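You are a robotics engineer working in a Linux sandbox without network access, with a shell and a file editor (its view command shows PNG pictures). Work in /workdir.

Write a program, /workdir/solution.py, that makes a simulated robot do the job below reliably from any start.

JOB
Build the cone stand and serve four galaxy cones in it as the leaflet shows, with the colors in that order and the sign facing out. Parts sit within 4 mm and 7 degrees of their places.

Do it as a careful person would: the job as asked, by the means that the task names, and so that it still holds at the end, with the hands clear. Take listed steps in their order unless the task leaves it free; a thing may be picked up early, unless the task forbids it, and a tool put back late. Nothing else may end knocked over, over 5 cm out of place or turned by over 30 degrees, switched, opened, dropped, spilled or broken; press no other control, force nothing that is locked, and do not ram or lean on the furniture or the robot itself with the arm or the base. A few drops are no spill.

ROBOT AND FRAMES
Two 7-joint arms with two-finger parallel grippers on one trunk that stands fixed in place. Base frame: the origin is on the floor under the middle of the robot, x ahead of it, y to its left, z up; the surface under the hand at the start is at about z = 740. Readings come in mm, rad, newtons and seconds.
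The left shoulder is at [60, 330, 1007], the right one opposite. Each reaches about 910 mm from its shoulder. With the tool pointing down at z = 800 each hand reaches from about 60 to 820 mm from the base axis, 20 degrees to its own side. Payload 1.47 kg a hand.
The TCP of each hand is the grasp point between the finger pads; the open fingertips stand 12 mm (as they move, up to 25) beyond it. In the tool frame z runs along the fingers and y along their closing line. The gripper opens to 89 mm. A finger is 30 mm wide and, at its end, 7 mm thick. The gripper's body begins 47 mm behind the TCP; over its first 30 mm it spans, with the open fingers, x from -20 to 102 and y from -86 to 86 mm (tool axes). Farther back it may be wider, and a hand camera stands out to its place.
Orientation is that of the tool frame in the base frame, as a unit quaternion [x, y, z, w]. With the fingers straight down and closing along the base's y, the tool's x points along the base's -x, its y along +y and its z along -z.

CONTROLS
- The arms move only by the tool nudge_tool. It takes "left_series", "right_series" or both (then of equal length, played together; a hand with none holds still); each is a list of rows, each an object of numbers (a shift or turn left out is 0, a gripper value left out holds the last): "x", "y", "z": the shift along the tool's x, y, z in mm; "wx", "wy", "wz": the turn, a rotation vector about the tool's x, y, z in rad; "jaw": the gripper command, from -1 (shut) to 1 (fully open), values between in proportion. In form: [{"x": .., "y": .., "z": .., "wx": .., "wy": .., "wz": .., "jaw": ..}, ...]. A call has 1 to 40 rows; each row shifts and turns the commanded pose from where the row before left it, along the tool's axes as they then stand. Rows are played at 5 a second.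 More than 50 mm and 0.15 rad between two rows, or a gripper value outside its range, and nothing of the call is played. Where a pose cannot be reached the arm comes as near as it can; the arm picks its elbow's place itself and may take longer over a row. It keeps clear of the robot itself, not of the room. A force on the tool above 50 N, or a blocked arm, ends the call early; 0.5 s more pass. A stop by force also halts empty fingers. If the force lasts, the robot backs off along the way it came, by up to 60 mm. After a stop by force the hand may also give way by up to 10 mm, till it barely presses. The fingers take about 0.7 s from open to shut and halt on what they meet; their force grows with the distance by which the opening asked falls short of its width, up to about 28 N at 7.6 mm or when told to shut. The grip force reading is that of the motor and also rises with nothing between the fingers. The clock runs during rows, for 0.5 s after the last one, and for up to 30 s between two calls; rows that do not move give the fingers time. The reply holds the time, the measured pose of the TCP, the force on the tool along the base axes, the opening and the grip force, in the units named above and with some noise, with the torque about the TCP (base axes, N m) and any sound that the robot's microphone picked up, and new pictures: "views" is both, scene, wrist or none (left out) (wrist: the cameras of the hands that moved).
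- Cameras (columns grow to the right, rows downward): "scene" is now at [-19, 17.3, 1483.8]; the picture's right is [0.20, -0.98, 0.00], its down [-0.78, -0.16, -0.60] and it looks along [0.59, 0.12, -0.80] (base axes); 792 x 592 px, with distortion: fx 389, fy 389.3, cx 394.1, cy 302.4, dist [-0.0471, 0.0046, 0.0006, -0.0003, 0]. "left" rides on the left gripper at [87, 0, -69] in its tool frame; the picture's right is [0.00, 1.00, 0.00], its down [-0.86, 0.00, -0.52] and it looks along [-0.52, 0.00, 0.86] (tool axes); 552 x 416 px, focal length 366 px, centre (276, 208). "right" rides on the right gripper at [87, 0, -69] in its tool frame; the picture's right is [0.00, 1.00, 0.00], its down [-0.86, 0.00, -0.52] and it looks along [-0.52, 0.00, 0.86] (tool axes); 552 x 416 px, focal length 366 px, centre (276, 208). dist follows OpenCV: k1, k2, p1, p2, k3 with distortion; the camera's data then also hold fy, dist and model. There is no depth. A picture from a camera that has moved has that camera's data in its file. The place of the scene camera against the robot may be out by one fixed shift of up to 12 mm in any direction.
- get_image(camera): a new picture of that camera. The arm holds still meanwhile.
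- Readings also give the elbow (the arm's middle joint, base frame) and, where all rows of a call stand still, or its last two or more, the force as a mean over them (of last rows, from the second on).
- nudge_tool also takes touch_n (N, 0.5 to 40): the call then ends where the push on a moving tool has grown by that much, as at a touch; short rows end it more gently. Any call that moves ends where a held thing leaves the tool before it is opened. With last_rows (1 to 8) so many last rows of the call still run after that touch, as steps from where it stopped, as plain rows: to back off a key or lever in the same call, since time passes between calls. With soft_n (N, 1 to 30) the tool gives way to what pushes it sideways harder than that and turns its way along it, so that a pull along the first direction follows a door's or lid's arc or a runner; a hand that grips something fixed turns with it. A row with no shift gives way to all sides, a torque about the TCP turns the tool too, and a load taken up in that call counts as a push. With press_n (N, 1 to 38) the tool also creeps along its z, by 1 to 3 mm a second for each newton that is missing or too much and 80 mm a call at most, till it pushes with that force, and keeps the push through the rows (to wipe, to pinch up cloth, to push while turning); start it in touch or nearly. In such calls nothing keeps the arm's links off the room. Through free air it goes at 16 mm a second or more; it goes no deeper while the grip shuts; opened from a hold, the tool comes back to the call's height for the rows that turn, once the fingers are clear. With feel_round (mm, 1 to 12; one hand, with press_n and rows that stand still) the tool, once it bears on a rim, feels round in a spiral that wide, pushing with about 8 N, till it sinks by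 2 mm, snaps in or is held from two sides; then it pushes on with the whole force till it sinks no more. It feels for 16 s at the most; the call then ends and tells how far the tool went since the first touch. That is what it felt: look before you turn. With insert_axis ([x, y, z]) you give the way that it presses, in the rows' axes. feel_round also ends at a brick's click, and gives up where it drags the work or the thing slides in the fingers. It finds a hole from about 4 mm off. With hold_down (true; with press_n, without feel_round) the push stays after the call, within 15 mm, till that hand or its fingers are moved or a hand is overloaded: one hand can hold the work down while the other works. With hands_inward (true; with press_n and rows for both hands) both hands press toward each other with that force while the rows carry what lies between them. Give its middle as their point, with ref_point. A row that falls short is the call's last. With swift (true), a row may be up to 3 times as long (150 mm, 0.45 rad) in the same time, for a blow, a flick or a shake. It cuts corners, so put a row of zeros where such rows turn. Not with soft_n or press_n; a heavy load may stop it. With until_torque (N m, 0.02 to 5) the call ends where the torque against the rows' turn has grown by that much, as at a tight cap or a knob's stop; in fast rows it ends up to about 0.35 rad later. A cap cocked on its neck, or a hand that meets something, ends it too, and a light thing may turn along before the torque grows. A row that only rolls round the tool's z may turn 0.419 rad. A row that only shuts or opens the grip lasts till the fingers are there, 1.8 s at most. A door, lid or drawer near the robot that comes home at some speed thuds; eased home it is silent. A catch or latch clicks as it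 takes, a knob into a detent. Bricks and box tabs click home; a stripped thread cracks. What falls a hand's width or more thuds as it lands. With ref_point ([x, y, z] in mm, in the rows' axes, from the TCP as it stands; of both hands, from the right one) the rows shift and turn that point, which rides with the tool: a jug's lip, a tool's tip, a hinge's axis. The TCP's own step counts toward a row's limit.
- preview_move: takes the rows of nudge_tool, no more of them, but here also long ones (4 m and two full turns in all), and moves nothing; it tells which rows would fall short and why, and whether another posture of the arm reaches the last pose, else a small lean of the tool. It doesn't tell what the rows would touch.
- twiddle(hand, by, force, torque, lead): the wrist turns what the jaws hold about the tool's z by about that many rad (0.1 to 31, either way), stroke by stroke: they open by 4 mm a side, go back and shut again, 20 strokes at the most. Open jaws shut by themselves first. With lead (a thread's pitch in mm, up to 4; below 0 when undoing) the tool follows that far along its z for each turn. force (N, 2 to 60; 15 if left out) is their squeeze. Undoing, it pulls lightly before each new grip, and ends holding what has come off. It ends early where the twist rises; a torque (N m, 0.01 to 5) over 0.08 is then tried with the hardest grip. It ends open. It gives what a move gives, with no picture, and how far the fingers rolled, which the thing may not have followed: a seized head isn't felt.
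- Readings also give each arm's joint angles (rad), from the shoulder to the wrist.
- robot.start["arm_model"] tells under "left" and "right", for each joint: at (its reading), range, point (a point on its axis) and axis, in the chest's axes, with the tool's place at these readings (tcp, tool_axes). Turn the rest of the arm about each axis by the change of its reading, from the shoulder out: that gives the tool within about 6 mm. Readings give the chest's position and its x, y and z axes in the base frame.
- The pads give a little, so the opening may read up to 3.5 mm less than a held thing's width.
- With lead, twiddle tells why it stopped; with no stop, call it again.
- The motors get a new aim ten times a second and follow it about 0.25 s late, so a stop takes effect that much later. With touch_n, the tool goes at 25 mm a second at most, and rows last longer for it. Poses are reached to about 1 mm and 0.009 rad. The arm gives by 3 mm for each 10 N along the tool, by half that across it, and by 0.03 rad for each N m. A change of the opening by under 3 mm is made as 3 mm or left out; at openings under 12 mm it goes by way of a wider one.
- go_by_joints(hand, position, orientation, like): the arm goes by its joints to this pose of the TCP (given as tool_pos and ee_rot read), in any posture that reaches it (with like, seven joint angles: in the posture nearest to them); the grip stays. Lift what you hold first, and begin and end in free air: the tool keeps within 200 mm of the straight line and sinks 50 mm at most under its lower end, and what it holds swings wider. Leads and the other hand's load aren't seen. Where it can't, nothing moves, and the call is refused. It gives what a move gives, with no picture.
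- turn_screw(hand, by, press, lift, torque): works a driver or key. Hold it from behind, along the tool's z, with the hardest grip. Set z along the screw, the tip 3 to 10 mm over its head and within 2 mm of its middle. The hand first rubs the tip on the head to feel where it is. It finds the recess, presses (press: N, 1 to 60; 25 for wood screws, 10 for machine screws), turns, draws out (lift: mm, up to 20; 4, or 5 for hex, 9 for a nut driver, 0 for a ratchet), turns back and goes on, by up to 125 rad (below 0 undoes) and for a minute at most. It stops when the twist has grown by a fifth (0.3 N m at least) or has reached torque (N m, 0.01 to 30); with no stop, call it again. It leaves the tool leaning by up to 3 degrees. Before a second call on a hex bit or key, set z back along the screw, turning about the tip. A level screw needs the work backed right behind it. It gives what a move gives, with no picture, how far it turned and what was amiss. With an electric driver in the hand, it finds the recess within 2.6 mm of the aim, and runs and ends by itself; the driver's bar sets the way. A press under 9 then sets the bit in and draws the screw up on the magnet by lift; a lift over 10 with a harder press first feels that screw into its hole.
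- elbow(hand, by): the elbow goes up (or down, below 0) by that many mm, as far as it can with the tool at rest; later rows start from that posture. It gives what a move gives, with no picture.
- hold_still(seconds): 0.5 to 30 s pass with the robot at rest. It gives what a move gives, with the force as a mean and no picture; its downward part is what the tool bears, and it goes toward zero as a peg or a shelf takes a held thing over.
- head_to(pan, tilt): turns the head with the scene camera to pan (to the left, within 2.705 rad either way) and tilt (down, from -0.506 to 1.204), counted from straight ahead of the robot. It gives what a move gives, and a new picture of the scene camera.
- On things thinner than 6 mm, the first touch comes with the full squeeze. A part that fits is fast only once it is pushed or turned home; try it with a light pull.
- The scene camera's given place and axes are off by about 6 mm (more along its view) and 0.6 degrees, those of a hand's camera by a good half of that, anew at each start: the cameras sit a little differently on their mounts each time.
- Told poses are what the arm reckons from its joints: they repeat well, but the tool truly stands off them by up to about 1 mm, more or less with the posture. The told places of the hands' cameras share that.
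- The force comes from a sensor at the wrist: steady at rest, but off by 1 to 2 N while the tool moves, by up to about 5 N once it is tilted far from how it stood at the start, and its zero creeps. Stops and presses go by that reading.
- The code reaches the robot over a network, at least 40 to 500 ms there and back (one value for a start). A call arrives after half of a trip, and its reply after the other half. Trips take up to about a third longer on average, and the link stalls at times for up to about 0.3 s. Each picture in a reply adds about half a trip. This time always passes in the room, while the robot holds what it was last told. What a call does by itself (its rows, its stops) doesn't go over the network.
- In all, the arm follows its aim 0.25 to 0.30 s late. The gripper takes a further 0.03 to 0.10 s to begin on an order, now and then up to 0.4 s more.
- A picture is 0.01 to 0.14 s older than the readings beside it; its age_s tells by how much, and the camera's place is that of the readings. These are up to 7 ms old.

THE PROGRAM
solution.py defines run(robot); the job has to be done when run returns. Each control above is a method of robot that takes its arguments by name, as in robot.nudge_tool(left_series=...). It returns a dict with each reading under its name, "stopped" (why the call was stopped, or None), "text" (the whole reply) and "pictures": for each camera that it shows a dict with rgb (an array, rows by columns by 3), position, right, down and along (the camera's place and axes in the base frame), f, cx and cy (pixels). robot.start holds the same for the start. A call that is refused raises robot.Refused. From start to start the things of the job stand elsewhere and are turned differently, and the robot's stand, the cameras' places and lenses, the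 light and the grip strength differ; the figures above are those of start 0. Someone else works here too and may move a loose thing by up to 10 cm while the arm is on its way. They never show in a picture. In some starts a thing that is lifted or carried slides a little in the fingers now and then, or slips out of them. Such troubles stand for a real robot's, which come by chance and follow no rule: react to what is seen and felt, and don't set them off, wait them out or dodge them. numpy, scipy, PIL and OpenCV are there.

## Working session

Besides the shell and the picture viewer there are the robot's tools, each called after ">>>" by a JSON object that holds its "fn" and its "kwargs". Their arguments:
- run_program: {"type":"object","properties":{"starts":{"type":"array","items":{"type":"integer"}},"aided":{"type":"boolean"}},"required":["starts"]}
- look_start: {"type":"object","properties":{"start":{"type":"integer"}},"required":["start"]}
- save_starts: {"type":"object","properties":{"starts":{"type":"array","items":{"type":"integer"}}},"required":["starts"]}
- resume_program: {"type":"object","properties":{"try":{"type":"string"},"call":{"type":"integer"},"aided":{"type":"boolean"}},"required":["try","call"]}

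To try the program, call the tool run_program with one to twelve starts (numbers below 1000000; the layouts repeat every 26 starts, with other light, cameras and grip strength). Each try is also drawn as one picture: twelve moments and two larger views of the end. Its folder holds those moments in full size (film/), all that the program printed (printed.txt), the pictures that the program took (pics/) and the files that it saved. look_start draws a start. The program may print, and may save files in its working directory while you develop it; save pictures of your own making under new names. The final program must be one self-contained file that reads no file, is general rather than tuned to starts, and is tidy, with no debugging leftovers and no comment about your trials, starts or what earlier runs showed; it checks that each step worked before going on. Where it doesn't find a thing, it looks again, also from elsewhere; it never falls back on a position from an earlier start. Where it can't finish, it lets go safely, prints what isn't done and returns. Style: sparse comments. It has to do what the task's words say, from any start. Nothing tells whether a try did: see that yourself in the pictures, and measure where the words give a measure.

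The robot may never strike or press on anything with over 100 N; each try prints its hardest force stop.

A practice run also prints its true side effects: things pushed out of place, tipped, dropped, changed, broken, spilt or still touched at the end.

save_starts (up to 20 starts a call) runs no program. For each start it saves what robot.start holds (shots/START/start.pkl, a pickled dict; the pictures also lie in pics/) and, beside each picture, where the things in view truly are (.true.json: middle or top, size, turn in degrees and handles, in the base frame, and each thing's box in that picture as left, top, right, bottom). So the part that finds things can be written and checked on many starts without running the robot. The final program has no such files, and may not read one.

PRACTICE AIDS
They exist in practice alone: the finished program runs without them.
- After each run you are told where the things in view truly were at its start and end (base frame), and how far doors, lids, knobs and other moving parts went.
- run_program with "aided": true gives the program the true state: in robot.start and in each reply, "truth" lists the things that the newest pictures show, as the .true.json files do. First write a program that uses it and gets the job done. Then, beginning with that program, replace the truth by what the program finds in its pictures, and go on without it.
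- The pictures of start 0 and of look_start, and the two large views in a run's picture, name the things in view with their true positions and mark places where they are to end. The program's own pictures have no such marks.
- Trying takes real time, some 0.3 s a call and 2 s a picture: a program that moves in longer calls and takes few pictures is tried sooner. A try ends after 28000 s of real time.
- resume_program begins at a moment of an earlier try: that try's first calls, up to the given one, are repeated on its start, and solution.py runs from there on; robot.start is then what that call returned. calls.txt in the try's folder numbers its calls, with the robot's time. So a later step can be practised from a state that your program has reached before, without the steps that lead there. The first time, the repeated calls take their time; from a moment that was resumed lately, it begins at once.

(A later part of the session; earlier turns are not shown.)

```bash
cd /workdir/dev; cat src/a_*.py src/b_*.py src/c_*.py
```

```text
"""Builds the cone stand and serves four galaxy cones in it. Lengths are in mm."""
import collections
import contextlib
import itertools

import cv2
import numpy as np
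from scipy.optimize import least_squares, linear_sum_assignment
from scipy.spatial.transform import Rotation

TABLE = 740.0
UP = np.array([0.0, 0.0, 1.0])
HANDS = ("left", "right")


class Trouble(Exception):
    """Something didn't go as planned; the step is to be looked at and tried again."""


class NoWay(Trouble):
    """The hand has no clear way on, and has touched nothing."""


class Stuck(Exception):
    """The job can't be finished."""


# ---------------------------------------------------------------- geometry

def unit(v):
    v = np.asarray(v, float)
    return v / np.maximum(np.linalg.norm(v, axis=-1, keepdims=True), 1e-12)


def pose(R=np.eye(3), p=(0, 0, 0)):
    R, p = np.asarray(R, float), np.asarray(p, float)
    T = np.zeros(np.broadcast_shapes(R.shape[:-2], p.shape[:-1]) + (4, 4))
    T[..., :3, :3], T[..., :3, 3], T[..., 3, 3] = R, p, 1
    return T


def shift(x=0, y=0, z=0):
    return pose(p=np.stack(np.broadcast_arrays(x, y, z), -1))


def turn(axis, degrees):
    v = np.radians(np.asarray(degrees, float))[..., None] * np.eye(3)["xyz".index(axis)]
    return pose(Rotation.from_rotvec(v.reshape(-1, 3)).as_matrix().reshape(v.shape + (3,)))


def twist(d):
    return pose(Rotation.from_rotvec(d[3:6]).as_matrix(), d[:3])


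def untwist(T):
    return np.r_[T[:3, 3], Rotation.from_matrix(T[:3, :3]).as_rotvec()]


def inverse(T):
    R = np.swapaxes(T[..., :3, :3], -1, -2)
    return pose(R, -(R @ T[..., :3, 3:])[..., 0])


def carry(T, points):
    return np.asarray(points) @ np.swapaxes(T[..., :3, :3], -1, -2) + T[..., None, :3, 3]


def moved(T, by):
    return pose(p=by) @ T


def frame(z, x, p=(0, 0, 0)):
    z, x = unit(z), np.asarray(x, float)
    x = unit(x - z * (x @ z) + 1e-6 * np.cross(z, [0.3, 0.5, 0.8]))
    return pose(np.c_[x, np.cross(z, x), z], p)


def heading(v):
    return np.degrees(np.arctan2(v[..., 1], v[..., 0]))


def angle(u, v):
    return np.degrees(np.arccos(np.clip((unit(u) * unit(v)).sum(-1), -1, 1)))


def distance(A, B):
    return np.linalg.norm(A[..., :3, 3] - B[..., :3, 3], axis=-1)


def grid(*axes):
    return np.stack(np.meshgrid(*axes, indexing="ij"), -1).reshape(-1, len(axes)).astype(float)


def ring(radius, z=0.0, count=24, x=0.0, y=0.0):
    a = np.arange(count) * 2 * np.pi / count
    return np.c_[x + radius * np.cos(a), y + radius * np.sin(a), np.full(count, z)]


def spaced(low, high, step):
    return np.linspace(low, high, max(2, int(np.ceil((high - low) / step)) + 1))


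def scattered(points, count):
    """Some of the points, as far from each other as may be."""
    chosen, gaps = [], np.linalg.norm(points - points.mean(0), axis=1)
    for _ in range(count):
        chosen.append(points[gaps.argmax()])
        gaps = np.minimum(gaps if len(chosen) > 1 else np.inf, np.linalg.norm(points - chosen[-1], axis=1))
    return np.array(chosen)


class Box:
    def __init__(self, x, y, z, corner=0.0):
        self.low, self.high = np.array([x, y, z], float).T
        self.corners = np.unique(np.vstack([
            ring(corner, h, 16, a, b) for a in (x[0] + corner, x[1] - corner)
            for b in (y[0] + corner, y[1] - corner) for h in z]), axis=0)

    def gap(self, points):
        d = np.maximum(self.low - points, points - self.high)
        return np.linalg.norm(np.maximum(d, 0), axis=-1) + np.minimum(d.max(-1), 0)

    def skin(self, step):
        points = grid(*[spaced(a, b, step) for a, b in zip(self.low, self.high)])
        return points[self.gap(points) > -1e-6]


class Lathe:
    """A convex body of revolution about z, given as (height, radius) pairs."""

    def __init__(self, *profile):
        self.h, self.r = np.array(sorted(profile), float).T
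        self.low = np.array([-self.r.max(), -self.r.max(), self.h[0]])
        self.high = np.array([self.r.max(), self.r.max(), self.h[-1]])
        self.corners = np.vstack([ring(r, h, 48) for h, r in profile])

    def gap(self, points):
        r, h = np.hypot(points[..., 0], points[..., 1]), points[..., 2]
        slope = np.diff(self.r) / np.diff(self.h)
        side = ((r[..., None] - self.r[:-1] - slope * (h[..., None] - self.h[:-1])) / np.hypot(1, slope)).max(-1)
        return np.maximum(side, np.maximum(self.h[0] - h, h - self.h[-1]))

    def skin(self, step):
        rings = [(np.interp(h, self.h, self.r), h) for h in spaced(self.h[0], self.h[-1], step)]
        return np.vstack([ring(r, h, max(6, int(6.3 * r / step))) for r, h in rings])
# ---------------------------------------------------------------- what the things look like

class Model:
    """solids: convex pieces, of which the first few are shown as an outline; rims: (loop, normal, cue) of inner
    edges; probes: for a flat thing, points on it and points beside it."""

    def __init__(self, cue, solids, rims=(), shown=None, probes=None, edge=None):
        self.cue, self.edge, self.solids, self.rims, self.shown = cue, edge or cue, solids, rims, solids[:shown]
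        self.skin = np.vstack([s.skin(5.0) for s in solids])
        self.radius = np.linalg.norm(self.skin, axis=1).max()
        self.shell = scattered(self.skin, 160)
        self.bounds = grid(*zip(self.skin.min(0), self.skin.max(0)))
        if probes is None:
            self.hull = scattered(np.vstack([s.corners for s in self.shown]), 32)
            probes = scattered(np.vstack([s.skin(3.0) for s in self.shown]), 40) * [0.6, 0.6, 0.8], None
        self.core, self.beside = probes


def loop(x, y, z):
    return np.array([[x[0], y[0], z], [x[1], y[0], z], [x[1], y[1], z], [x[0], y[1], z]], float)


def plate(x, y, z, holes=()):
    """Probes of a plate with wide holes at these x."""
    def patch(margin):
        return grid(spaced(x[0] - margin, x[1] + margin, 24), spaced(y[0] - margin, y[1] + margin, 24), [z])

    inside, outside = patch(-4), patch(9)
    outside = outside[Box(x, y, (z - 1, z + 1)).gap(outside) > 0]
    for hole in holes:
        inside = inside[np.hypot(inside[:, 0] - hole, inside[:, 1]) > 22.5]
        outside = np.vstack([outside, ring(9, z, 4, hole)])
    return inside, outside


PILLAR_X, CONE_X, ROW_Y, SLOT_Y = (-148, 148), (-102, -34, 34, 102), 14, -42
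RACK_X, WAFER_X, BLOCK_X = (-111, -37, 37, 111), (-35, 1, 37, 73), (-135.5, -83.5)
COLOURS = {"blue": (-0.41, -0.86), "pink": (0.44, -0.58), "black": (-0.15, -0.46), "purple": (0.22, -0.90)}
FIXTURES = ("leaflet", "base", "cone board", "topping board")
FLAT = (*FIXTURES, "rail", "sign")
TWO_ENDED = ("pillar", "wafer", "rail")
SOLID = ("ball", "cone", "pillar")
LEAFLET_DOTS = (96.3, 120.5, 144.7, 168.8)
FLIP = turn("z", 180)
LEAN = np.radians(28.0)
PAGE = frame([-np.cos(LEAN), 0, np.sin(LEAN)], [0, -1, 0], [0, 0, 2])

MODELS = {
    "base": Model("wood", [Box((-170, 170), (-58, 58), (-9, 9), 10)],
                  [(ring(5.5, 9, 24, x, ROW_Y), UP, "dark") for x in PILLAR_X + CONE_X]
                  + [(loop((-45.75, 45.75), (SLOT_Y - 3.5, SLOT_Y + 3.5), 9), UP, "dark")],
                  probes=plate((-170, 170), (-58, 58), 9)),
    "rail": Model("wood", [Box((-165, 165), (-27, 27), (-4, 4), 10)],
                  [(ring(5.6, 4, 24, x), UP, "any") for x in PILLAR_X]
                  + [(ring(20.5, 4, 48, x), UP, "any") for x in CONE_X],
                  probes=plate((-165, 165), (-27, 27), 4, CONE_X)),
    "sign": Model("sign", [Box((-45, 45), (-3, 3), (-26, 26))], [(loop((-45, 45), (-3, 3), 26), UP, "any")], edge="any"),
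    "pillar": Model("wood", [Lathe((-33, 11), (-21, 11), (-16, 9)), Lathe((-16, 9), (16, 9)),
                             Lathe((16, 9), (21, 11), (33, 11)),
                             Lathe((-42, 3.8), (-40, 5), (-33, 5)), Lathe((33, 5), (40, 5), (42, 3.8))],
                    [(ring(5, 40 * end, 24), UP * end, "light") for end in (1, -1)], shown=3),
    "cone": Model("cone", [Lathe((-57.5, 1.8), (-56, 3.4), (50, 24.2), (57.5, 25.1))],
                  [(ring(25.1, 57.5, 48), UP, "any"), (ring(22.6, 57.5, 48), UP, "dark")]),
    "ball": Model("ball", [Lathe((-22.5, 16), (-13.5, 26), (-11, 26.7), (-2, 25.5), (4, 24.5), (11, 21.9), (17, 17.7),
                                 (21, 12.7), (23.3, 7.7))], [(ring(7.4, 23.3, 32), UP, "dark")]),
    "wafer": Model("any", [Lathe((-37.5, 5.5), (37.5, 5.5))], [(ring(5.5, 37.5, 24), UP, "cap")]),
    "cone board": Model("any", [Box((-155, 155), (22, 78), (62, 68), 8), Box((-165, 165), (-90, 91), (0, 6), 8),
                                Box((-155, 155), (22, 78), (6, 12)),
                                *[Box((x - 4, x + 4), (24, 76), (6, 62)) for x in (-150, 150)],
                                *[Box((x - 5, x + 5), (-86, -17), (6, 20)) for x in (-68, 68)],
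                                *[Box((x - 5, x + 5), y, (20, 26)) for x in (-68, 68) for y in ((-86, -80), (-23, -17))]],
                        [(ring(16, 68, 40, x, 50), UP, "any") for x in RACK_X], shown=1),
    "topping board": Model("metal", [Box((-160, 119.5), (4, 76), (6, 9), 10), Box((-166, 166), (-82, 83), (0, 6), 8),
                                     Box((-156, -63), (-64, -32), (6, 18)), Box((-51, 89), (-64, -32), (6, 30)),
                                     Box((134, 158), (-68, 38), (6, 18))],
                           [(ring(5.6, 18, 24, x, -48), UP, "dark") for x in BLOCK_X], shown=1,
                           probes=plate((-160, 119.5), (4, 76), 9)),
    "leaflet": Model("paper", [Box((0, 202), (-212, 212), (0, 3))]
                     + [Box((h * np.tan(LEAN), 202), (-212, 212), (h, h + 19)) for h in range(0, 250, 19)],
                     [(carry(PAGE, loop((-212, 212), (0, 297), 0)), PAGE[:3, 2], "paper")], shown=0,
                     probes=(carry(PAGE, grid(spaced(-207, 207, 23), [5, 12, 85], [0])),
                             np.vstack([grid([-12, -5], spaced(-200, 200, 40), [0]),
                                        carry(PAGE, grid([-226, -218, 218, 226], [5, 20, 35, 50], [0]))]))),
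}


class Thing:
    def __init__(self, kind, T, colour=None):
        self.kind, self.T, self.colour, self.model = kind, T, colour, MODELS[kind]

    def __str__(self):
        return f"{self.colour} {self.kind}" if self.colour else self.kind

    @property
    def p(self):
        return self.T[:3, 3]

    @property
    def axis(self):
        return self.T[:3, 2]

    def at(self, T):
        return Thing(self.kind, T, self.colour)

    def alike(self, T):
        """Of the poses in which the thing looks as it does at T, the one that is turned most like its own."""
        if self.kind in TWO_ENDED and T[:3, 2] @ self.axis < 0:
            T = T @ turn("x", 180)
        if self.kind == "rail" and T[:3, 0] @ self.T[:3, 0] < 0:
            T = T @ FLIP
        return T if self.kind in FLAT else frame(T[:3, 2], self.T[:3, 0], T[:3, 3])

    def gap(self, points):
        local = (points - self.p) @ self.T[:3, :3]
        return np.min([s.gap(local) for s in self.model.solids], 0)


def clearance(points, things, limit=20.0):
    """Distance of each point from the table and the things, up to a limit."""
    flat = points.reshape(-1, 3)
    gaps = np.minimum(flat[:, 2] - TABLE, limit)
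    low, high = flat.min(0), flat.max(0)
    for thing in things:
        extent = carry(thing.T, thing.model.bounds)
        a, b = extent.min(0) - limit, extent.max(0) + limit
        if (a < high).all() and (b > low).all():
            near = np.flatnonzero(flat[:, 2] < b[2])
            near = near[((flat[near] > a) & (flat[near] < b)).all(1)]
            if len(near):
                gaps[near] = np.minimum(gaps[near], thing.gap(flat[near]))
    return gaps.reshape(points.shape[:-1])


# ---------------------------------------------------------------- the gripper

OPEN = 88.9
CAMERA = frame([-0.517, 0, 0.856], [0, 1, 0], [87, 0, -70])
HAND_BODY = [Box((-22, 22), (-54, 54), (-75, -47)), Box((-30, 30), (-54, 54), (-110, -75)),
             Box((-38, 38), (-54, 54), (-175, -110)), Box((-57, -30), (-22, 22), (-130, -76)),
             Box((72, 112), (-15, 15), (-112, -62)), Box((38, 75), (-7, 7), (-135, -95))]


def fingertip(gap):
    """How far the fingertips stand beyond the TCP at this opening."""
    return np.sqrt(55.0 ** 2 - (gap / 2 - 9) ** 2) - 30.0


def finger_boxes(gap):
    tip, g = fingertip(gap), gap / 2
    boxes = [((-15.5, 15.5), (g, g + 7), (tip - 18, tip)), ((-15.5, 15.5), (g, g + 10), (tip - 37, tip - 18)),
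             ((-15.5, 15.5), (g, g + 18), (tip - 46, tip - 37)), ((-12, 12), (g + 2, g + 26), (tip - 54, tip - 46)),
             ((-12, 12), (g + 2, g + 35), (tip - 64, tip - 54)), ((-7, 7), (g + 10, g + 43), (-90, tip - 64))]
    return [Box(x, sorted(side * np.array(y)), z) for x, y, z in boxes for side in (1, -1)]


def outer_skin(boxes, step):
    points = np.vstack([box.skin(step) for box in boxes])
    points = points[np.min([box.gap(points) for box in boxes], 0) > -1e-6]
    return points[np.unique((points / (0.45 * step)).round(), axis=0, return_index=True)[1]]


BODY_SKIN = outer_skin(HAND_BODY, 19.0)
FINGER_SKIN = np.vstack([outer_skin(finger_boxes(0)[0:4:2], 9.5), outer_skin(finger_boxes(0)[4::2], 16.0)])
FINGER_SKIN[:, 2] -= fingertip(0)
SKIN_MARGIN = np.r_[np.tile(np.where(FINGER_SKIN[:, 2] < -38, 2.0, 0.0), 2), np.full(len(BODY_SKIN), 5.0)]


def hand_skin(gap):
    """Points on the gripper in the tool frame, for one opening or many."""
    gap = np.asarray(gap, float)[..., None]
    finger = FINGER_SKIN + np.stack([0 * gap, gap / 2, fingertip(gap)], -1)
    body = np.broadcast_to(BODY_SKIN, gap.shape[:-1] + BODY_SKIN.shape)
    return np.concatenate([finger, finger * [1, -1, 1], body], -2)


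HAND_CORNERS = np.unique([(hand_skin(gap) @ ring(1, rise, 16).T).argmax(0) for gap in (10, 55, OPEN)
                          for rise in (0, 0.3, 0.7, 1.5, 5)])


def hand_room(T, gap, things, limit=15.0):
    return (clearance(carry(T, hand_skin(gap)), things, limit + 5) - SKIN_MARGIN).min(-1)
# ---------------------------------------------------------------- pictures

class View:
    """A picture with its camera. mount is the camera's true place in the frame of its told place."""

    def __init__(self, picture, mount, side=None, gap=None):
        self.told = frame(picture["along"], picture["right"], picture["position"])
        self.tool, self.side, self.gap = self.told @ inverse(CAMERA), side, gap
        self.f = np.array([picture["f"], picture.get("fy", picture["f"])])
        self.centre = np.array([picture["cx"], picture["cy"]]) - 0.5
        rgb = np.ascontiguousarray(picture["rgb"], np.uint8)
        if picture.get("dist") is not None:
            K = np.array([[self.f[0], 0, self.centre[0]], [0, self.f[1], self.centre[1]], [0, 0, 1]])
            rgb = cv2.undistort(rgb, K, np.array(picture["dist"], float))
        self.rgb = cv2.GaussianBlur(rgb.astype(np.float32), (0, 0), 0.6)
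        self.size = np.array(rgb.shape[1::-1])
        log = np.log(cv2.GaussianBlur(self.rgb, (0, 0), 0.8) + 4)
        tints = np.dstack([log[..., 0] - log[..., 1], log[..., 1] - log[..., 2], log[..., 1]])
        self.tints = tints - self.table_tint(tints)
        self.maps = {}
        self.remount(mount)

    @staticmethod
    def table_tint(tints):
        samples, usual = tints[::4, ::4].reshape(-1, 3), np.array([0.23, 0.44, 4.97])
        mode = usual
        for _ in range(8):
            w = np.exp(-0.5 * (((samples - mode) / [0.05, 0.07, 0.3]) ** 2).sum(1))
            mode = (w @ samples + 100 * usual) / (w.sum() + 100)
        return mode.astype(np.float32)

    def remount(self, mount):
        """Sets the camera's place, and the mask of where the fingers don't cover the picture."""
        self.T = self.told @ mount
        mask = np.zeros(self.size[::-1], np.uint8)
        if self.gap is not None:
            for box in finger_boxes(self.gap)[:8]:
                corners = self.project(carry(self.tool, box.corners))
                cv2.fillConvexPoly(mask, cv2.convexHull(corners.astype(np.int32)), 1)
            rough = np.allclose(mount, np.eye(4))
            mask = cv2.dilate(mask, cv2.getStructuringElement(cv2.MORPH_ELLIPSE, (41, 41) if rough else (11, 11)))
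        mask[:3], mask[-3:], mask[:, :3], mask[:, -3:] = 1, 1, 1, 1
        self.free = (1 - mask).astype(np.float32)

    def without(self, things):
        """The mask of what is in view, less the things."""
        mask = np.zeros(self.size[::-1], np.uint8)
        for thing in things:
            for solid in thing.model.shown or thing.model.solids:
                corners = np.clip(self.project(carry(thing.T, solid.corners)), -2e4, 2e4)
                cv2.fillConvexPoly(mask, cv2.convexHull(corners.astype(np.int32)), 1)
        return self.free * (1 - cv2.dilate(mask, np.ones((5, 5), np.uint8)))

    def project(self, points):
        local = (points - self.T[:3, 3]) @ self.T[:3, :3]
        return local[..., :2] / np.maximum(local[..., 2:], 5.0) * self.f + self.centre

    def project_poses(self, T, points):
        """The points of a thing at each of many poses, as complex pixel places."""
        local = (inverse(self.T) @ T)[:, :3].reshape(-1, 4) @ np.c_[points, np.ones(len(points))].T
        x, y, z = local.astype(np.float32).reshape(len(T), 3, -1).transpose(1, 0, 2)
        scale, f, centre = 1 / np.maximum(z, 5), self.f.tolist(), self.centre.tolist()
        return x * scale * f[0] + centre[0] + 1j * (y * scale * f[1] + centre[1])

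    def ray(self, uv):
        d = (np.asarray(uv, float) - self.centre) / self.f
        return unit(np.concatenate([d, np.ones(d.shape[:-1] + (1,))], -1) @ self.T[:3, :3].T)

    def on_level(self, uv, z):
        d, eye = self.ray(uv), self.T[:3, 3]
        return eye + d * ((z - eye[2]) / np.minimum(d[..., 2:], -1e-3))

    def pick(self, image, uv):
        u, v = np.moveaxis(np.clip(np.rint(uv), 0, self.size - 1).astype(int), -1, 0)
        return image[v, u]

    def cue(self, name):
        """A map that is above 0 on the named material, and about 1 where that is plain."""
        if name not in self.maps:
            a, b, light = np.moveaxis(self.tints, -1, 0)
            red, glare = a - 0.35 * b, np.clip((self.rgb[..., 0] - 220) / 30, 0, 1)
            terms = {
                "cone": lambda: [(b + 0.5 * a - 0.34 + 0.22 * glare) / 0.12,
                                 (0.15 - red - 0.1 * np.minimum(light, 0)) / 0.06],
                "wood": lambda: [(red - 0.07 * np.maximum(light, -0.8) - 0.085) / 0.05, (b + 0.32) / 0.1,
                                 (0.38 - b) / 0.08, (0.36 - red) / 0.06],
                "ball": lambda: [np.maximum(np.minimum(-b - 0.26, -light - 0.35), np.minimum(-b - 0.3, red - 0.12))
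                                 / 0.12],
                "metal": lambda: [(-b - 0.13) / 0.08, (0.06 - red) / 0.05, (light + 0.75) / 0.2],
                "paper": lambda: [(-b - 0.08) / 0.08, (0.04 - red) / 0.05, (light + 0.25) / 0.2],
                "sign": lambda: [np.maximum(self.cue("paper"), self.cue("ball"))],
                "cap": lambda: [(red - 0.12) / 0.06, (b + 0.25) / 0.1],
                "stripes": lambda: [cv2.dilate(cv2.morphologyEx(light, cv2.MORPH_BLACKHAT, np.ones((7, 7))),
                                               np.ones((9, 9))) / 0.12 - 1],
                "dark": lambda: [-light / 0.4],
                "light": lambda: [light / 0.4],
            }[name]()
            self.maps[name] = np.min(terms, 0).astype(np.float32)
        return self.maps[name]

    def hidden(self, points, things):
        """Which points lie behind one of the things."""
        rays = unit(self.T[:3, 3] - points)
        steps = np.r_[2:30:3.0, 30:90:5.0, 90:300:14.0]
        steps = steps[steps < np.linalg.norm(self.T[:3, 3] - points, axis=1).min() - 20]
        if not len(steps):
            return np.zeros(len(points), bool)
        return (clearance(points[:, None] + rays[:, None] * steps[:, None], things, 2.0) < 0).any(1)

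    def agrees(self, other, thing):
        """Whether a thing in this picture shows at the very same pixels in another."""
        mask = cv2.erode(self.free - self.without([thing]), np.ones((9, 9))) > 0
        lights = [np.log(view.rgb.sum(2) + 30) for view in (self, other)]
        a, b = [cv2.GaussianBlur(light, (0, 0), 1) - cv2.GaussianBlur(light, (0, 0), 2.7) for light in lights]
        scores = [unit(a[mask]) @ unit(np.roll(b, rows, 0)[mask]) for rows in range(-18, 19, 3)]
        return scores[6] >= max(*scores, 0.3)

    def edges(self, uv, normals, cue, reach):
        """Offset along each normal to the likeliest edge, and that edge's strength."""
        s = np.arange(-reach - 4, reach + 4.1, 0.5)
        at = (uv[:, None] + normals[:, None] * s[:, None]).astype(np.float32)
        rgb = cv2.remap(self.rgb, at, None, cv2.INTER_LINEAR, borderMode=cv2.BORDER_REPLICATE)
        free = cv2.remap(self.free, at, None, cv2.INTER_NEAREST)
        slope = np.linalg.norm(rgb[:, 2:] - rgb[:, :-2], axis=2)
        k = np.arange(7, len(s) - 7)
        peak = (slope[:, k - 1] >= slope[:, k - 2]) & (slope[:, k - 1] > slope[:, k])
        strength = np.tanh(slope[:, k - 1] / (0.12 * rgb[:, k].mean(2) + 4))
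        if cue != "any":
            c = cv2.remap(self.cue(cue), at, None, cv2.INTER_LINEAR, borderMode=cv2.BORDER_REPLICATE)
            if cue in ("dark", "light"):
                strength = np.sqrt(strength) * np.clip((c[:, k - 4] - c[:, k + 4]) / 0.7, 0, 1)
            else:
                c = np.clip(c, -1.5, 1.5)
                inner, outer = (c[:, k - 3] + c[:, k - 6]) / 2, (c[:, k + 3] + c[:, k + 6]) / 2
                strength = np.maximum(np.sqrt(strength) * np.clip((inner - outer) / 1.4, 0, 1),
                                      0.6 * strength * (inner > 0) * (outer > -0.5))
        strength = strength * peak * free[:, k]
        best = (strength * np.exp(-0.5 * (s[k] / (0.8 * reach)) ** 2)).argmax(1)
        rows = np.arange(len(uv))
        before, here, after = (slope[rows, k[best] - 1 + i] for i in (-1, 0, 1))
        fine = 0.25 * (before - after) / np.minimum(before - 2 * here + after, -1e-6)
        return s[k[best]] + np.clip(fine, -0.25, 0.25), strength[rows, best]


def trace(points, view, step=3.0):
    """Evenly spaced points along the convex outline of some points, with outward normals in the picture."""
    uv = view.project(points)
    order = cv2.convexHull(uv.astype(np.float32), returnPoints=False)[:, 0]
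    order = np.r_[order, order[0]]
    sides = np.diff(uv[order], axis=0)
    ends = np.r_[0, np.cumsum(np.linalg.norm(sides, axis=1))]
    normals = unit(sides[:, ::-1] * [1, -1])
    at = np.arange(step / 2, ends[-1], max(step, ends[-1] / 400))
    i = np.clip(np.searchsorted(ends, at) - 1, 0, len(sides) - 1)
    depth = np.maximum((points[order] - view.T[:3, 3]) @ view.T[:3, 2], 5.0)
    t = (at - ends[i]) / np.maximum(ends[i + 1] - ends[i], 1e-9)
    t = (t * depth[i] / (t * depth[i] + (1 - t) * depth[i + 1]))[:, None]
    return points[order[i]] * (1 - t) + points[order[i + 1]] * t, normals[i], uv[order]


def outline(thing, view, others=()):
    """The thing's edges that this view should show, as (points, normals, cue) groups."""
    model, groups = thing.model, []
    if not view.pick(view.free, view.project(carry(thing.T, model.core))).any():
        return []
    pieces = [trace(carry(thing.T, s.corners), view) for s in model.shown]
    for i, (points, normals, _) in enumerate(pieces):
        uv, keep = view.project(points) + normals, np.ones(len(points), bool)
        for j, (_, _, hull) in enumerate(pieces):
            if i != j:
                outward = np.diff(hull, axis=0)[:, ::-1] * [1, -1]
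                keep &= ((uv[:, None] - hull[:-1]) * outward).sum(2).max(1) > 0
        groups.append((points[keep], normals[keep], model.edge))
    for rim, normal, cue in model.rims:
        rim = carry(thing.T, rim)
        if angle(thing.T[:3, :3] @ normal, view.T[:3, 3] - rim.mean(0)) < 78:
            points, normals, _ = trace(rim, view, 2.0 if cue == "dark" else 3.0)
            empty = clearance(points, others if cue == "dark" else (), 2.0) > 1.5 * (cue == "dark")
            groups.append((points[empty], normals[empty], cue))
    visible = []
    for points, normals, cue in groups:
        keep = view.pick(view.free, view.project(points)) > 0
        if keep.any():
            keep[keep] = ~view.hidden(points[keep], others)
        if keep.any():
            visible.append((points[keep], normals[keep], cue))
    return visible


def match(group, view, others, reach):
    """Edge points of some things, their normals, the offsets to the edges seen, and the strengths of those."""
    found = [(points, normals, *view.edges(view.project(points), normals, cue, reach)) for thing in group
             for points, normals, cue in outline(thing, view, [t for t in (*others, *group) if t is not thing])]
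    return [np.concatenate(column) for column in zip(*found)]


NUDGES = np.array([twist(d) for d in np.eye(6) * 1e-4])


def fit(thing, views, spread, others=(), reaches=(10, 6, 4, 3, 2), riders=()):
    """Moves the thing, and the riders with it, onto the edges seen. spread: how far it may move along and about its
    own axes (mm, degrees). Returns the fitted thing, the share of the edge points in view that were found, and how
    many are in view."""
    T, prior = thing.T, 1 / np.r_[spread[:3], np.radians(spread[3:]), 0.4] ** 2
    for reach in reaches:
        group, rows = [part.at(T @ inverse(thing.T) @ part.T) for part in (thing, *riders)], []
        for view in views:
            found = match(group, view, others, reach)
            if found:
                points, normals, offset, strength = found
                nudged = view.project(carry(T @ NUDGES @ inverse(T), points)) - view.project(points)
                rows.append(np.c_[(nudged * normals).sum(2).T * 1e4, np.ones(len(points)), offset, strength,
                                  np.full(len(points), min(0.3, 40 / len(points)))])
        if not rows:
            return thing, 0.0, 0
        rows = np.vstack(rows)
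        J, (offset, strength, weight) = rows[:, :7], rows[:, 7:].T
        drift, step = np.r_[untwist(inverse(thing.T) @ T), 0], np.zeros(7)
        for scale in np.linspace(reach, max(0.6, reach / 5), 5):
            w = weight * strength / (1 + ((offset - J @ step) / scale) ** 2) ** 2 / max(0.7, reach / 3) ** 2
            step = np.linalg.solve(J.T @ (J * w[:, None]) + np.diag(prior), J.T @ (w * offset) - prior * drift)
        T = T @ twist(step)
    return thing.at(T), np.mean((np.abs(offset - J @ step) < 1.3) & (strength > 0.25)), len(rows)


def calibrate(base, views):
    """The camera's mount and the base's pose that explain the base's edges in all of one hand's views."""
    sights = []
    for view in views:
        seen, share, count = fit(base, [view], (8, 8, 8, 1.5, 1.5, 2), reaches=(14, 10, 6, 4, 3, 2))
        if share > 0.6 and count > 300:
            points, normals, offset, strength = match([seen], view, (), 2)
            good = strength > 0.25
            target = ((view.project(points) * normals).sum(1) + offset)[good]
            sights.append((view, carry(inverse(seen.T), points[good]), normals[good], target))
    if len(sights) < 3:
        raise Stuck("a hand camera could not be checked against the base")
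    spread = np.r_[5, 5, 0.5, 1e-3, 1e-3, 0.05, 3, 3, 6, [0.01] * 3, 0.5, ([0.4] * 3 + [6e-4] * 3) * len(sights)]

    def errors(x):
        d, out = x * spread, [x]
        for i, (view, local, normals, target) in enumerate(sights):
            camera = view.told @ twist(d[13 + 6 * i:19 + 6 * i]) @ twist(d[6:12])
            points = carry(inverse(camera) @ base.T @ twist(d[:6]), local)
            miss = ((points[:, :2] / points[:, 2:] * view.f + view.centre) * normals).sum(1) + d[12] - target
            out.append(miss / np.sqrt(1 + np.abs(miss) / 0.5) / 0.6)
        return np.concatenate(out)

    d = least_squares(errors, np.zeros(len(spread))).x * spread
    return twist(d[6:12]), base.T @ twist(d[:6])
```

```bash
cd /workdir/dev; cat src/d_*.py src/e_*.py
```

```text
# ---------------------------------------------------------------- searching pictures

def resting(kind):
    """The ways in which a thing can rest, as poses over the origin."""
    def spun(T, step, span=360):
        return turn("z", np.arange(0, span, step)) @ T

    level = shift(z=TABLE)
    return level @ np.concatenate({
        "base": lambda: [spun(shift(z=9), 5, 180)],
        "rail": lambda: [spun(shift(z=z), 4, 180) for z in (6, 22)],
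        "topping board": lambda: [spun(shift(20, -40), 5, 180)],
        "leaflet": lambda: [turn("z", np.arange(-30, 31, 3)) @ shift(-6)],
        "cone": lambda: [spun(shift(z=14) @ turn("y", 78.3), 15), shift(z=[57.5]) @ turn("x", 180)],
        "pillar": lambda: [shift(z=[42]), spun(shift(z=12) @ turn("y", 90), 15, 180)],
        "ball": lambda: [shift(z=[23])],
        "wafer": lambda: [spun(shift(z=z) @ turn("y", 90), 10, 180) for z in (6, 14)],
        "sign": lambda: [spun(shift(z=4) @ turn("x", -90), 10, 180), spun(shift(z=26), 10, 180)],
    }[kind]())


def surround(model, T, view):
    """Pixel places just outside the outline at each pose, with their weights."""
    if model.beside is not None:
        return view.project_poses(T, model.beside), 1 / len(model.beside)
    hull, ways = view.project_poses(T, model.hull), np.exp(2j * np.pi * np.arange(12) / 12).astype(np.complex64)
    outermost = np.stack([(hull * way.conj()).real.argmax(1) for way in ways], 1)
    corners = np.take_along_axis(hull, outermost, 1) + ways * (5 * view.f[0] / distance(T, view.T) + 1)[:, None]
    sides = np.roll(corners, -1, 1) - corners
    lengths = np.tile(np.abs(sides), 3)
    return np.concatenate([corners + sides * t for t in (0.15, 0.5, 0.85)], 1), lengths / lengths.sum(1)[:, None]


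def likeness(model, T, views, masks):
    """For each pose, how far the views show the thing's material inside its outline and none just outside."""
    sums = np.zeros((2, len(T), 2))
    for view, mask in zip(views, masks):
        votes = np.dstack([mask * np.clip(2 * view.cue(model.cue), -1, 1), mask])
        shown = np.flatnonzero(np.abs(view.project(T[:, :3, 3]) - view.centre).max(1) < 300 + model.radius)
        for part in np.split(shown, range(2000, len(shown), 2000)) if len(shown) else ():
            inside = view.project_poses(T[part], model.core), 1 / len(model.core)
            for i, (at, weight) in enumerate([inside, surround(model, T[part], view)]):
                seen = cv2.remap(votes, at.real.astype(np.float32), at.imag.astype(np.float32), cv2.INTER_NEAREST)
                sums[i, part] += np.stack([(seen[..., k] * weight).sum(1) for k in (0, 1)], 1)
    return [0.6, -0.4] @ (sums[..., 0] / (sums[..., 1] + 0.2))


def striping(T, views, masks):
    """For each pose of a wafer, how plainly its winding stripe shows, from 0 to 1."""
    along = np.arange(-33, 33.1, 1.5)
    wave, plain, shown = np.exp(2j * np.pi * along / 12.4), 0, 0
    for view, mask in zip(views, masks):
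        at = view.project_poses(T, np.outer(along, UP))
        light, free = [cv2.remap(np.ascontiguousarray(image), at.real.astype(np.float32), at.imag.astype(np.float32),
                                 cv2.INTER_LINEAR) for image in (view.tints[..., 2], mask)]
        swing = np.abs((light - light.mean(1)[:, None]) @ wave) * np.sqrt(2) / len(along)
        seen = (free.min(1) > 0.5) & (np.abs(at[:, -1] - at[:, 0]) > 30)
        plain, shown = plain + seen * swing ** 2 / (light.var(1) + 0.004), shown + seen
    return plain / (shown + 0.1)


def table_top(views):
    """Places on the table, 5 mm apart: those within the bounds of what has its colour."""
    xs, ys = np.arange(150, 1050, 5), np.arange(-560, 800, 5)
    spots, votes = grid(xs, ys, [0]), 0
    for view in views:
        uv = view.project(spots + TABLE * UP)
        alike = (np.abs(view.pick(view.tints, uv)) < [0.07, 0.12, 0.6]).all(1)
        votes = votes + view.pick(view.free, uv) * (2 * alike - 1)
    top = cv2.morphologyEx(np.uint8(votes > 0).reshape(len(xs), -1), cv2.MORPH_OPEN, np.ones((7, 7)))
    areas = cv2.findContours(top, cv2.RETR_EXTERNAL, cv2.CHAIN_APPROX_SIMPLE)[0]
    j, i, width, depth = cv2.boundingRect(np.vstack([area for area in areas if cv2.contourArea(area) > 150]))
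    return grid(xs[i + 4:i + depth - 4], ys[j + 4:j + width - 4], [0])


def ledges(spots, things):
    """Those of some places on the table that are bare, and the places over them on top of some level things."""
    tops = [spots]
    for thing in things:
        for box in thing.model.solids:
            above = spots + UP * (thing.p[2] + box.high[2] - TABLE).round()
            tops.append(above[box.gap(carry(inverse(thing.T), above + UP * (TABLE - 1))) < 0])
    tops = np.vstack(tops)
    return tops[clearance(tops + UP * (TABLE + 1.5), things) > 0]


def search(kind, views, ignored, count, spots):
    """The likeliest poses of a kind of thing at some places on or over the table, best first."""
    ways, model = resting(kind), MODELS[kind]
    masks = [view.without(ignored) for view in views]
    spots = spots[(spots[:, :2] % (5 if model.radius < 70 else 10) == 0).all(1)]
    poses = []
    for level in np.unique(ways[:, 2, 3].round()):
        uvs = [view.project(spots + [0, 0, level]) for view in views]
        seen = [view.pick(mask, uv) for view, mask, uv in zip(views, masks, uvs)]
        votes = sum(w * (view.pick(view.cue("stripes" if kind == "wafer" else model.cue), uv) > 0)
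                    for view, w, uv in zip(views, seen, uvs))
        seeds = spots[votes > 0.3 * sum(seen)]
        poses.append((pose(p=seeds)[:, None] @ ways[ways[:, 2, 3].round() == level]).reshape(-1, 4, 4))
    poses = np.concatenate(poses)
    if kind == "wafer":
        scores = np.concatenate([striping(part, views, masks)
                                 for part in np.split(poses, range(9000, len(poses), 9000))]) if len(poses) else []
    else:
        scores = likeness(model, poses, views, masks)
    found = []
    while len(found) < count and len(poses) and scores.max() > 0.2:
        found.append(Thing(kind, poses[scores.argmax()]))
        ends = np.array([[model.radius, 0, 0], [0, 0, model.radius]])[int(kind not in FLAT)]
        apart = np.linalg.norm((poses - found[-1].T)[:, :3] @ np.array([[*ends, 1], [*-ends, 1]]).T, axis=1).max(1)
        poses, scores = poses[apart > 0.45 * model.radius], scores[apart > 0.45 * model.radius]
    return found


def spread_of(thing, slack=6.0):
    """How far a fit may move a resting thing along and about its own axes."""
    if thing.kind in FIXTURES:
        return np.r_[slack, slack, 0.01, 0.01, 0.01, slack / 3]
    upward = np.abs(thing.T[2, :3]) > 0.7
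    lean = {"ball": 14, "cone": 5, "wafer": 4 if upward[2] else 12, "sign": 3}.get(thing.kind, 1.5) * min(slack / 3, 1)
    turns = np.where(upward, slack / 2 if thing.kind in FLAT else 2 * slack, lean)
    height = 1 if thing.kind == "sign" else min(slack, 5)
    return np.r_[np.where(upward, height, slack), turns[:2], turns[2] if thing.kind in FLAT else 1e-3]


def tints_on(thing, points, views, others, cue=None):
    """What the views show at those of some points of a thing that aren't hidden: tints, or a cue's values."""
    points, seen = carry(thing.T, points), []
    for view in views:
        uv = view.project(points)
        shown = view.pick(view.free, uv) > 0
        if shown.any():
            shown[shown] = ~view.hidden(points[shown], others)
        seen.append(view.pick(view.cue(cue) if cue else view.tints, uv)[shown])
    return np.concatenate(seen)


def read_sign(sign, views, others):
    """The sign's pose turned so that its bright word is high up on its front. A face that doesn't show may be that."""
    def boldness(way):
        facing = [view for view in views if angle(view.T[:3, 3] - way.p, -way.T[:3, 1]) < 70]
        upper, lower = [tints_on(way, grid(range(-36, 37, 3), [-3], up * np.array([9, 12, 15])), facing, others)
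                        if facing else [] for up in (1, -1)]
        return upper[:, 2].mean() - lower[:, 2].mean() if min(len(upper), len(lower)) > 30 else 0.4

    return max([sign, *(sign.at(sign.T @ turn(axis, 180)) for axis in "xyz")], key=boldness)


def settled(thing, others):
    """A lying thing moved up or down a little, so that it rests on what is under it."""
    points, lifts = carry(thing.T, thing.model.skin), np.arange(-4, 4.1, 0.25)
    lowest = points[points[:, 2] < points[:, 2].min() + 1]
    clear = clearance(lowest + lifts[:, None, None] * UP, others, 2.0).min(1) > 0
    return thing.at(moved(thing.T, UP * lifts[clear.argmax()])) if clear[-1] and not clear[0] else thing


def rate(guess, views, others, spread, riders=(), reaches=(10, 6, 4, 3, 2)):
    """Fits a guess. Returns the thing and a score from 0 to 1 for its edges and colour, or None if too little shows."""
    thing, share, count = fit(guess, views, spread, others, reaches, riders)
    if count < 40:
        return guess, None
    if np.mean(clearance(carry(thing.T, thing.model.core), others, 2.0) < 0) > 0.5:
        return guess, 0.0
    if abs(thing.axis[2]) < 0.7:
        thing = settled(thing, others)
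    if thing.model.cue != "any":
        inside = tints_on(thing, thing.model.core, views, others, thing.model.cue) > 0
        if thing.kind == "cone":
            inside |= tints_on(thing, thing.model.core, views, others, "dark") > 5.5
        share *= min(1, (inside.sum() + 1) / (0.7 * len(inside) + 1))
    if thing.kind == "wafer" and abs(thing.axis[2]) < 0.7:
        share *= min(1, 3 * striping(thing.T[None], views, [view.free for view in views])[0])
    return read_sign(thing, views, others) if thing.kind == "sign" else thing, share


def tumble(guess, views, others):
    """Like rate, but from many starts, for a part that may lie any way on or against something."""
    kind, random = guess.kind, np.random.default_rng(0)
    near = sorted((view for view in views if outline(guess, view, others)), key=lambda view: distance(view.T, guess.T))[:4]
    if len(near) < 2:
        return guess, None
    lean = 90 if kind == "ball" else np.degrees(12 / guess.model.radius)
    scatter = np.r_[[1 if kind == "ball" else 7] * 3, 20 if kind in FLAT else lean, lean, lean * (kind in FLAT)]
    spread, best = np.r_[8, 8, 8, np.clip(scatter[3:], 1e-3, 20)], (guess, 0)
    for size in np.tile([0.5, 1, 1, 2], 20):
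        d = random.normal(size=6) * scatter * size
        tried = rate(guess.at(best[0].T @ twist(np.r_[d[:3], np.radians(d[3:])])), near, others, spread)
        if carry(tried[0].T, guess.model.shell)[:, 2].min() > TABLE - 5:
            best = max(best, tried, key=score_of)
    found, score = rate(guess.at(guess.alike(best[0].T)), views, others, spread / 4)
    note("tumble", guess, found, score)
    return found, score - 0.03 if score and score > 0.65 else None


def score_of(rated):
    return rated[1] or 0.0


def name_colours(tints):
    """Gives each tint the name of a ball's colour, none twice. Also returns how far off they are in all."""
    misses = np.linalg.norm(np.array(tints)[:, None, :2] - list(COLOURS.values()), axis=2)
    rows, columns = linear_sum_assignment(misses)
    return [list(COLOURS)[column] for column in columns], misses[rows, columns].sum()


# ---------------------------------------------------------------- the arms

class Linkage:
    """One arm's kinematics."""

    STRETCH, WRIST_BACK, WRIST_SIDE = 647.5, 247.0, 76.0

    def __init__(self, start, side):
        model, chest = start["arm_model"][side], pose(np.transpose(start["chest axes"]), start["chest position"])
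        self.zero, self.low, self.high = np.array(model["at"]), *(np.array(model["range"]).T + [[0.06], [-0.06]])
        self.low[3], self.low[5], self.high[5], self.high[6] = 0.5, -0.9, 2.3, 2.6
        self.points, self.axes = carry(chest, model["point"]), unit(model["axis"]) @ chest[:3, :3].T
        self.tool = chest @ pose(Rotation.from_matrix(np.transpose(model["tool_axes"])).as_matrix(), model["tcp"])
        self.cross = np.array([np.cross(np.eye(3), axis) for axis in self.axes])
        self.shoulder, self.failed_grips = np.r_[self.points[0, :2], self.points[1, 2]], []
        self.other_arm = Box((-200, 160), sorted(np.sign(self.shoulder[1]) * np.array([-200, -700])), (0, 1400))

    def doubts(self, T):
        """A cost for poses like those in which a grip has failed."""
        return sum(5 * np.exp(-(np.linalg.norm((T - failed) * [50, 50, 50, 1], axis=(-2, -1)) / 25) ** 2)
                   for failed in self.failed_grips)

    def forward(self, q):
        """The tool's poses, and a point on and the direction of each joint's axis."""
        d = (np.atleast_2d(q) - self.zero)[:, :, None, None]
        turns = np.eye(3) + np.sin(d) * self.cross + (1 - np.cos(d)) * (self.cross @ self.cross)
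        R, t, points, axes = np.tile(np.eye(3), (len(d), 1, 1)), 0, [], []
        for j in range(7):
            points.append(R @ self.points[j] + t)
            axes.append(R @ self.axes[j])
            R = R @ turns[:, j]
            t = points[-1] - R @ self.points[j]
        return pose(R, t) @ self.tool, np.stack(points, 1), np.stack(axes, 1)

    def spare(self, T):
        """How much farther the arm could stretch at these poses."""
        z = T[..., :3, 2]
        d = T[..., :3, 3] - self.WRIST_BACK * z - self.shoulder
        along = (d * z).sum(-1)
        return self.STRETCH - np.hypot(along, np.linalg.norm(d - along[..., None] * z, axis=-1) - self.WRIST_SIDE)

    def solve(self, T, seed=None):
        """Joint angles for the poses with the elbow up, and whether they reach them."""
        T = T.reshape(-1, 4, 4)
        if seed is None:
            q = np.tile([0, 0.3, 0, 1.4, 0, 1.2, 0], (len(T), 1))
            q[:, 0] = np.radians(heading(T[:, :3, 3] - self.WRIST_BACK * T[:, :3, 2] - self.shoulder))
            q[:, 0] *= np.sign(self.axes[0, 2])
        else:
            q = np.array(np.broadcast_to(seed, (len(T), 7)))
        for i in range(24):
            now, points, axes = self.forward(q)
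            if i == 0:
                x = T[:, :3, 0]
                q[:, 6] += np.arctan2((np.cross(now[:, :3, 0], x) * axes[:, 6]).sum(1), (now[:, :3, 0] * x).sum(1))
                continue
            spin = Rotation.from_matrix(T[:, :3, :3] @ np.swapaxes(now[:, :3, :3], 1, 2)).as_rotvec()
            miss = np.c_[T[:, :3, 3] - now[:, :3, 3], 250 * spin]
            size = np.linalg.norm(miss, axis=1)
            Jt = np.concatenate([np.cross(axes, now[:, None, :3, 3] - points), 250 * axes], 2)
            J = np.swapaxes(Jt, 1, 2)
            ease = -q * [0, 0, 0.3, 0, 0.05, 0, 0] * (i < 15)
            wanted = miss * np.minimum(1, 120 / (size[:, None] + 1e-9)) - (J @ ease[..., None])[..., 0]
            damping = np.eye(6) * (20 + 15 * size[:, None, None])
            q = q + ease + (Jt @ np.linalg.solve(J @ Jt + damping, wanted[..., None]))[..., 0]
            q[:, :6] = np.clip(q[:, :6], self.low[:6], self.high[:6])
        q[:, 6] = (q[:, 6] + np.pi) % (2 * np.pi) - np.pi
        return q, (size < 1.0) & (np.abs(q[:, 6]) < self.high[6])

    def balls(self, q):
        """Centres and radii of balls that fill the arm from the gripper to the elbow."""
        T, points, axes = self.forward(q)
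        tool, z, hinge = T[:, :3, 3], T[:, :3, 2], axes[:, 5]
        neck = tool - self.WRIST_BACK * z
        wrist = points[:, 5] - hinge * ((points[:, 5] - neck) * hinge).sum(1)[:, None]
        elbow = points[:, 3] - axes[:, 3] * ((points[:, 3] - points[:, 2]) * axes[:, 3]).sum(1)[:, None]
        forearm = axes[:, 4] * np.sign((axes[:, 4] * (elbow - wrist)).sum(1))[:, None]
        balls = ([(tool - back * z, 41) for back in (175, 215, 255)] + [((neck + wrist) / 2, 43)]
                 + [(wrist + side * hinge, 43) for side in (-28, 28)] + [(wrist + 50 * forearm + 22 * hinge, 48)]
                 + [(wrist + along * forearm, 52) for along in range(100, 301, 50)] + [(elbow, 70)])
        return np.stack([centre for centre, _ in balls], 1), np.array([radius for _, radius in balls])

    def room(self, q, things):
        centres, radii = self.balls(q)
        return (np.minimum(clearance(centres, things, 90.0), self.other_arm.gap(centres)) - radii).min(1)


def between(A, B, step=10.0, degrees=5.0):
    """Poses along the straight way from A to B, without A."""
    d = Rotation.from_matrix(A[:3, :3].T @ B[:3, :3]).as_rotvec()
    count = int(max(1, np.ceil(distance(A, B) / step), np.ceil(np.degrees(np.linalg.norm(d)) / degrees)))
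    t = np.arange(1, count + 1)[:, None] / count
    return pose(A[:3, :3] @ Rotation.from_rotvec(d * t).as_matrix(), A[:3, 3] + (B - A)[:3, 3] * t)


# Ways into free air, the likeliest first: the level that hand and load rise to, and how far they go in and aside.
DETOURS = sorted(itertools.product((855, 900, 970, 1040, 1100, 0), (0, 70, 140), (0, -50, 50)),
                 key=lambda way: abs(way[0] - 855) / 60 + way[1] / 40 + abs(way[2]) / 12)


class Arm(Linkage):
    def __init__(self, robot, side, readings):
        super().__init__(robot.start, side)
        self.robot, self.side, self.readings = robot, side, readings
        self.mount, self.asked = np.eye(4), OPEN
        self.load = self.load_view = self.source = None

    def read(self, name):
        return np.array(self.readings[f"{self.side}_{name}"], float)

    @property
    def T(self):
        return pose(Rotation.from_quat(self.read("ee_rot")).as_matrix(), self.read("tool_pos"))

    @property
    def q(self):
        return self.read("joint angles")

    @property
    def gap(self):
        return float(self.read("finger_gap"))

    @property
    def wound(self):
        return abs(self.q[2]) > 1.5

    def call(self, control, **arguments):
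        """Runs a control and returns why it was stopped, if it was."""
        try:
            reply = getattr(self.robot, control)(**arguments)
        except self.robot.Refused as refusal:
            raise Trouble(f"{control} was refused: {refusal}")
        before = self.gap
        self.readings.update(reply)
        if self.load and self.gap < self.asked + 0.8:
            lost, self.load = self.load, None
            raise Trouble(f"the {lost} is no longer in the {self.side} hand")
        if self.load and self.gap < before - 1.5:
            self.call("hold_still", seconds=0.7)
        return reply["stopped"]

    def play(self, rows, **options):
        for i in range(0, len(rows), 40):
            stopped = self.call("nudge_tool", **{f"{self.side}_series": rows[i:i + 40]}, **options)
            if stopped:
                return stopped

    def follow(self, poses, **options):
        steps = [untwist(inverse(a) @ b) for a, b in zip([self.T, *poses], poses)]
        return self.play([dict(zip(("x", "y", "z", "wx", "wy", "wz"), step.tolist())) for step in steps], **options)

    def slide(self, T, step=10.0, **options):
        return self.follow(between(self.T, T, step, min(step / 2, 7)), **options)

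    def reach(self, T, step=10.0, rough=False, **options):
        """A straight move that ends within a fraction of a millimetre, unless it may be rough."""
        for _ in range(1 if rough else 3):
            if distance(self.T, T) < 0.35 and np.linalg.norm(untwist(inverse(self.T) @ T)[3:]) < 0.005:
                break
            stopped = self.slide(T, step, **options)
            if stopped and distance(self.T, T) < 2:
                break
            if stopped:
                raise Trouble(f"the {self.side} hand was stopped: {stopped}")
        if distance(self.T, T) > (8 if rough else 2.5):
            raise Trouble(f"the {self.side} hand fell short by {distance(self.T, T):.0f} mm")

    @property
    def carried(self):
        """The load at its place in the room."""
        return self.load.at(self.T @ self.load.T)

    def open_to(self, gap):
        self.asked = gap
        self.play([{"jaw": float(np.clip(2 * gap / OPEN - 1, -1, 1))}, {}, {}])

    def nip(self, width, pinch):
        """Closes on something fragile with a short stroke, to an opening that is less than its width by the pinch."""
        for _ in range(2):
            self.open_to(width + 1.8)
            self.open_to(width - pinch)
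            if self.gap - self.asked > 0.4 * pinch:
                break
            width = self.gap + 0.5

    def look(self):
        self.call("hold_still", seconds=0.5)
        return View(self.robot.get_image(camera=self.side)["pictures"][self.side], self.mount, self.side, self.gap)

    def path_room(self, q, things):
        """The room round the hand, the arm and the load at each of these postures."""
        T = self.forward(q)[0]
        room = np.minimum(hand_room(T, self.gap, things), self.room(q, things) + 10)
        if self.load:
            room = np.minimum(room, clearance(carry(T @ self.load.T, self.load.model.shell), things).min(1))
        return room

    def exits(self, q):
        """Postures along straight ways from a posture into free air: upward, and as far inward as the reach needs."""
        T, tried = self.forward(q)[0][0], []
        points = np.vstack([hand_skin(self.gap)] + ([carry(self.load.T, self.load.model.shell)] if self.load else []))
        low, inward = carry(T, points)[:, 2].min(), unit((self.shoulder - T[:3, 3]) * [1, 1, 0])
        for level, pull, aside in DETOURS:
            highs = moved(T, UP * max(0, level - low) + np.cross(UP, inward) * aside
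                          + np.outer(np.arange(pull, pull + 200, 10), inward))
            high = highs[np.argmax(self.spare(highs) > min(self.spare(T), 15) - 1)]
            if all(distance(high, other) > 15 for other in tried):
                tried.append(high)
                yield np.vstack([q, self.solve(between(T, high), q)[0]])

    def route(self, start, goal, things, margin):
        """Postures along a clear way up, across and down from one posture to another, or None."""
        ends = np.array([start, goal])
        T, rooms = self.forward(ends)[0], self.path_room(ends, things)

        def clear(path):
            needed = (rooms[:, None] + distance(self.forward(path)[0], T[:, None]) / 10).min(0) - 2
            return (self.path_room(path, things) >= np.minimum(needed, margin)).all()

        exits, found = [filter(clear, self.exits(q)) for q in ends], ([], [])
        for end in (0, 1) * 14:
            for way in itertools.islice(exits[end], 1):
                found[end].append(way)
                for up, down in itertools.product(*[[way] if i == end else found[i] for i in (0, 1)]):
                    across = np.linspace(up[-1], down[-1], 2 + int(np.abs(down[-1] - up[-1]) @ [30, 30, 24, 24, 12, 12, 6]))
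                    if clear(across):
                        return np.vstack([up, across[1:], down[-2::-1]])
        return None

    def travel(self, choices, things):
        """Takes the hand to the first of some poses to which there is a clear way, slowly if that way is narrow."""
        start = self.solve(self.T)[0][0] if self.wound else self.q
        for (margin, step), T in itertools.product([(14, 36), (6, 12)], np.reshape(choices, (-1, 4, 4))):
            goal, reached = self.solve(T)
            path = self.route(start, goal[0], things, margin) if reached[0] else None
            if path is not None:
                break
        else:
            raise NoWay(f"there is no clear way for the {self.side} hand")
        poses = self.forward(path)[0]
        poses, rows = [*(poses @ inverse(poses[0]) @ self.T)[1:-1], T], [self.T]
        for here, after in zip(poses, [*poses[1:], None]):
            if after is None or len(between(rows[-1], after, step, 7.5)) > 1:
                rows.extend(between(rows[-1], here, step, 7.5))
        stopped = self.follow(rows[1:])
        if stopped:
            raise Trouble(f"the {self.side} hand was stopped: {stopped}")
        sag = self.balls(goal)[0][0, -1, 2] - self.balls(self.q)[0][0, -1, 2]
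        if sag > 25:
            self.call("elbow", hand=self.side, by=float(sag))
        if distance(self.T, T) > 3:
            self.reach(T)

    def swing(self, T):
        """Goes by the joints to a pose high above the table, in the usual posture."""
        self.call("go_by_joints", hand=self.side, position=T[:3, 3].tolist(), like=self.solve(T)[0][0].tolist(),
                  orientation=Rotation.from_matrix(T[:3, :3]).as_quat().tolist())
```

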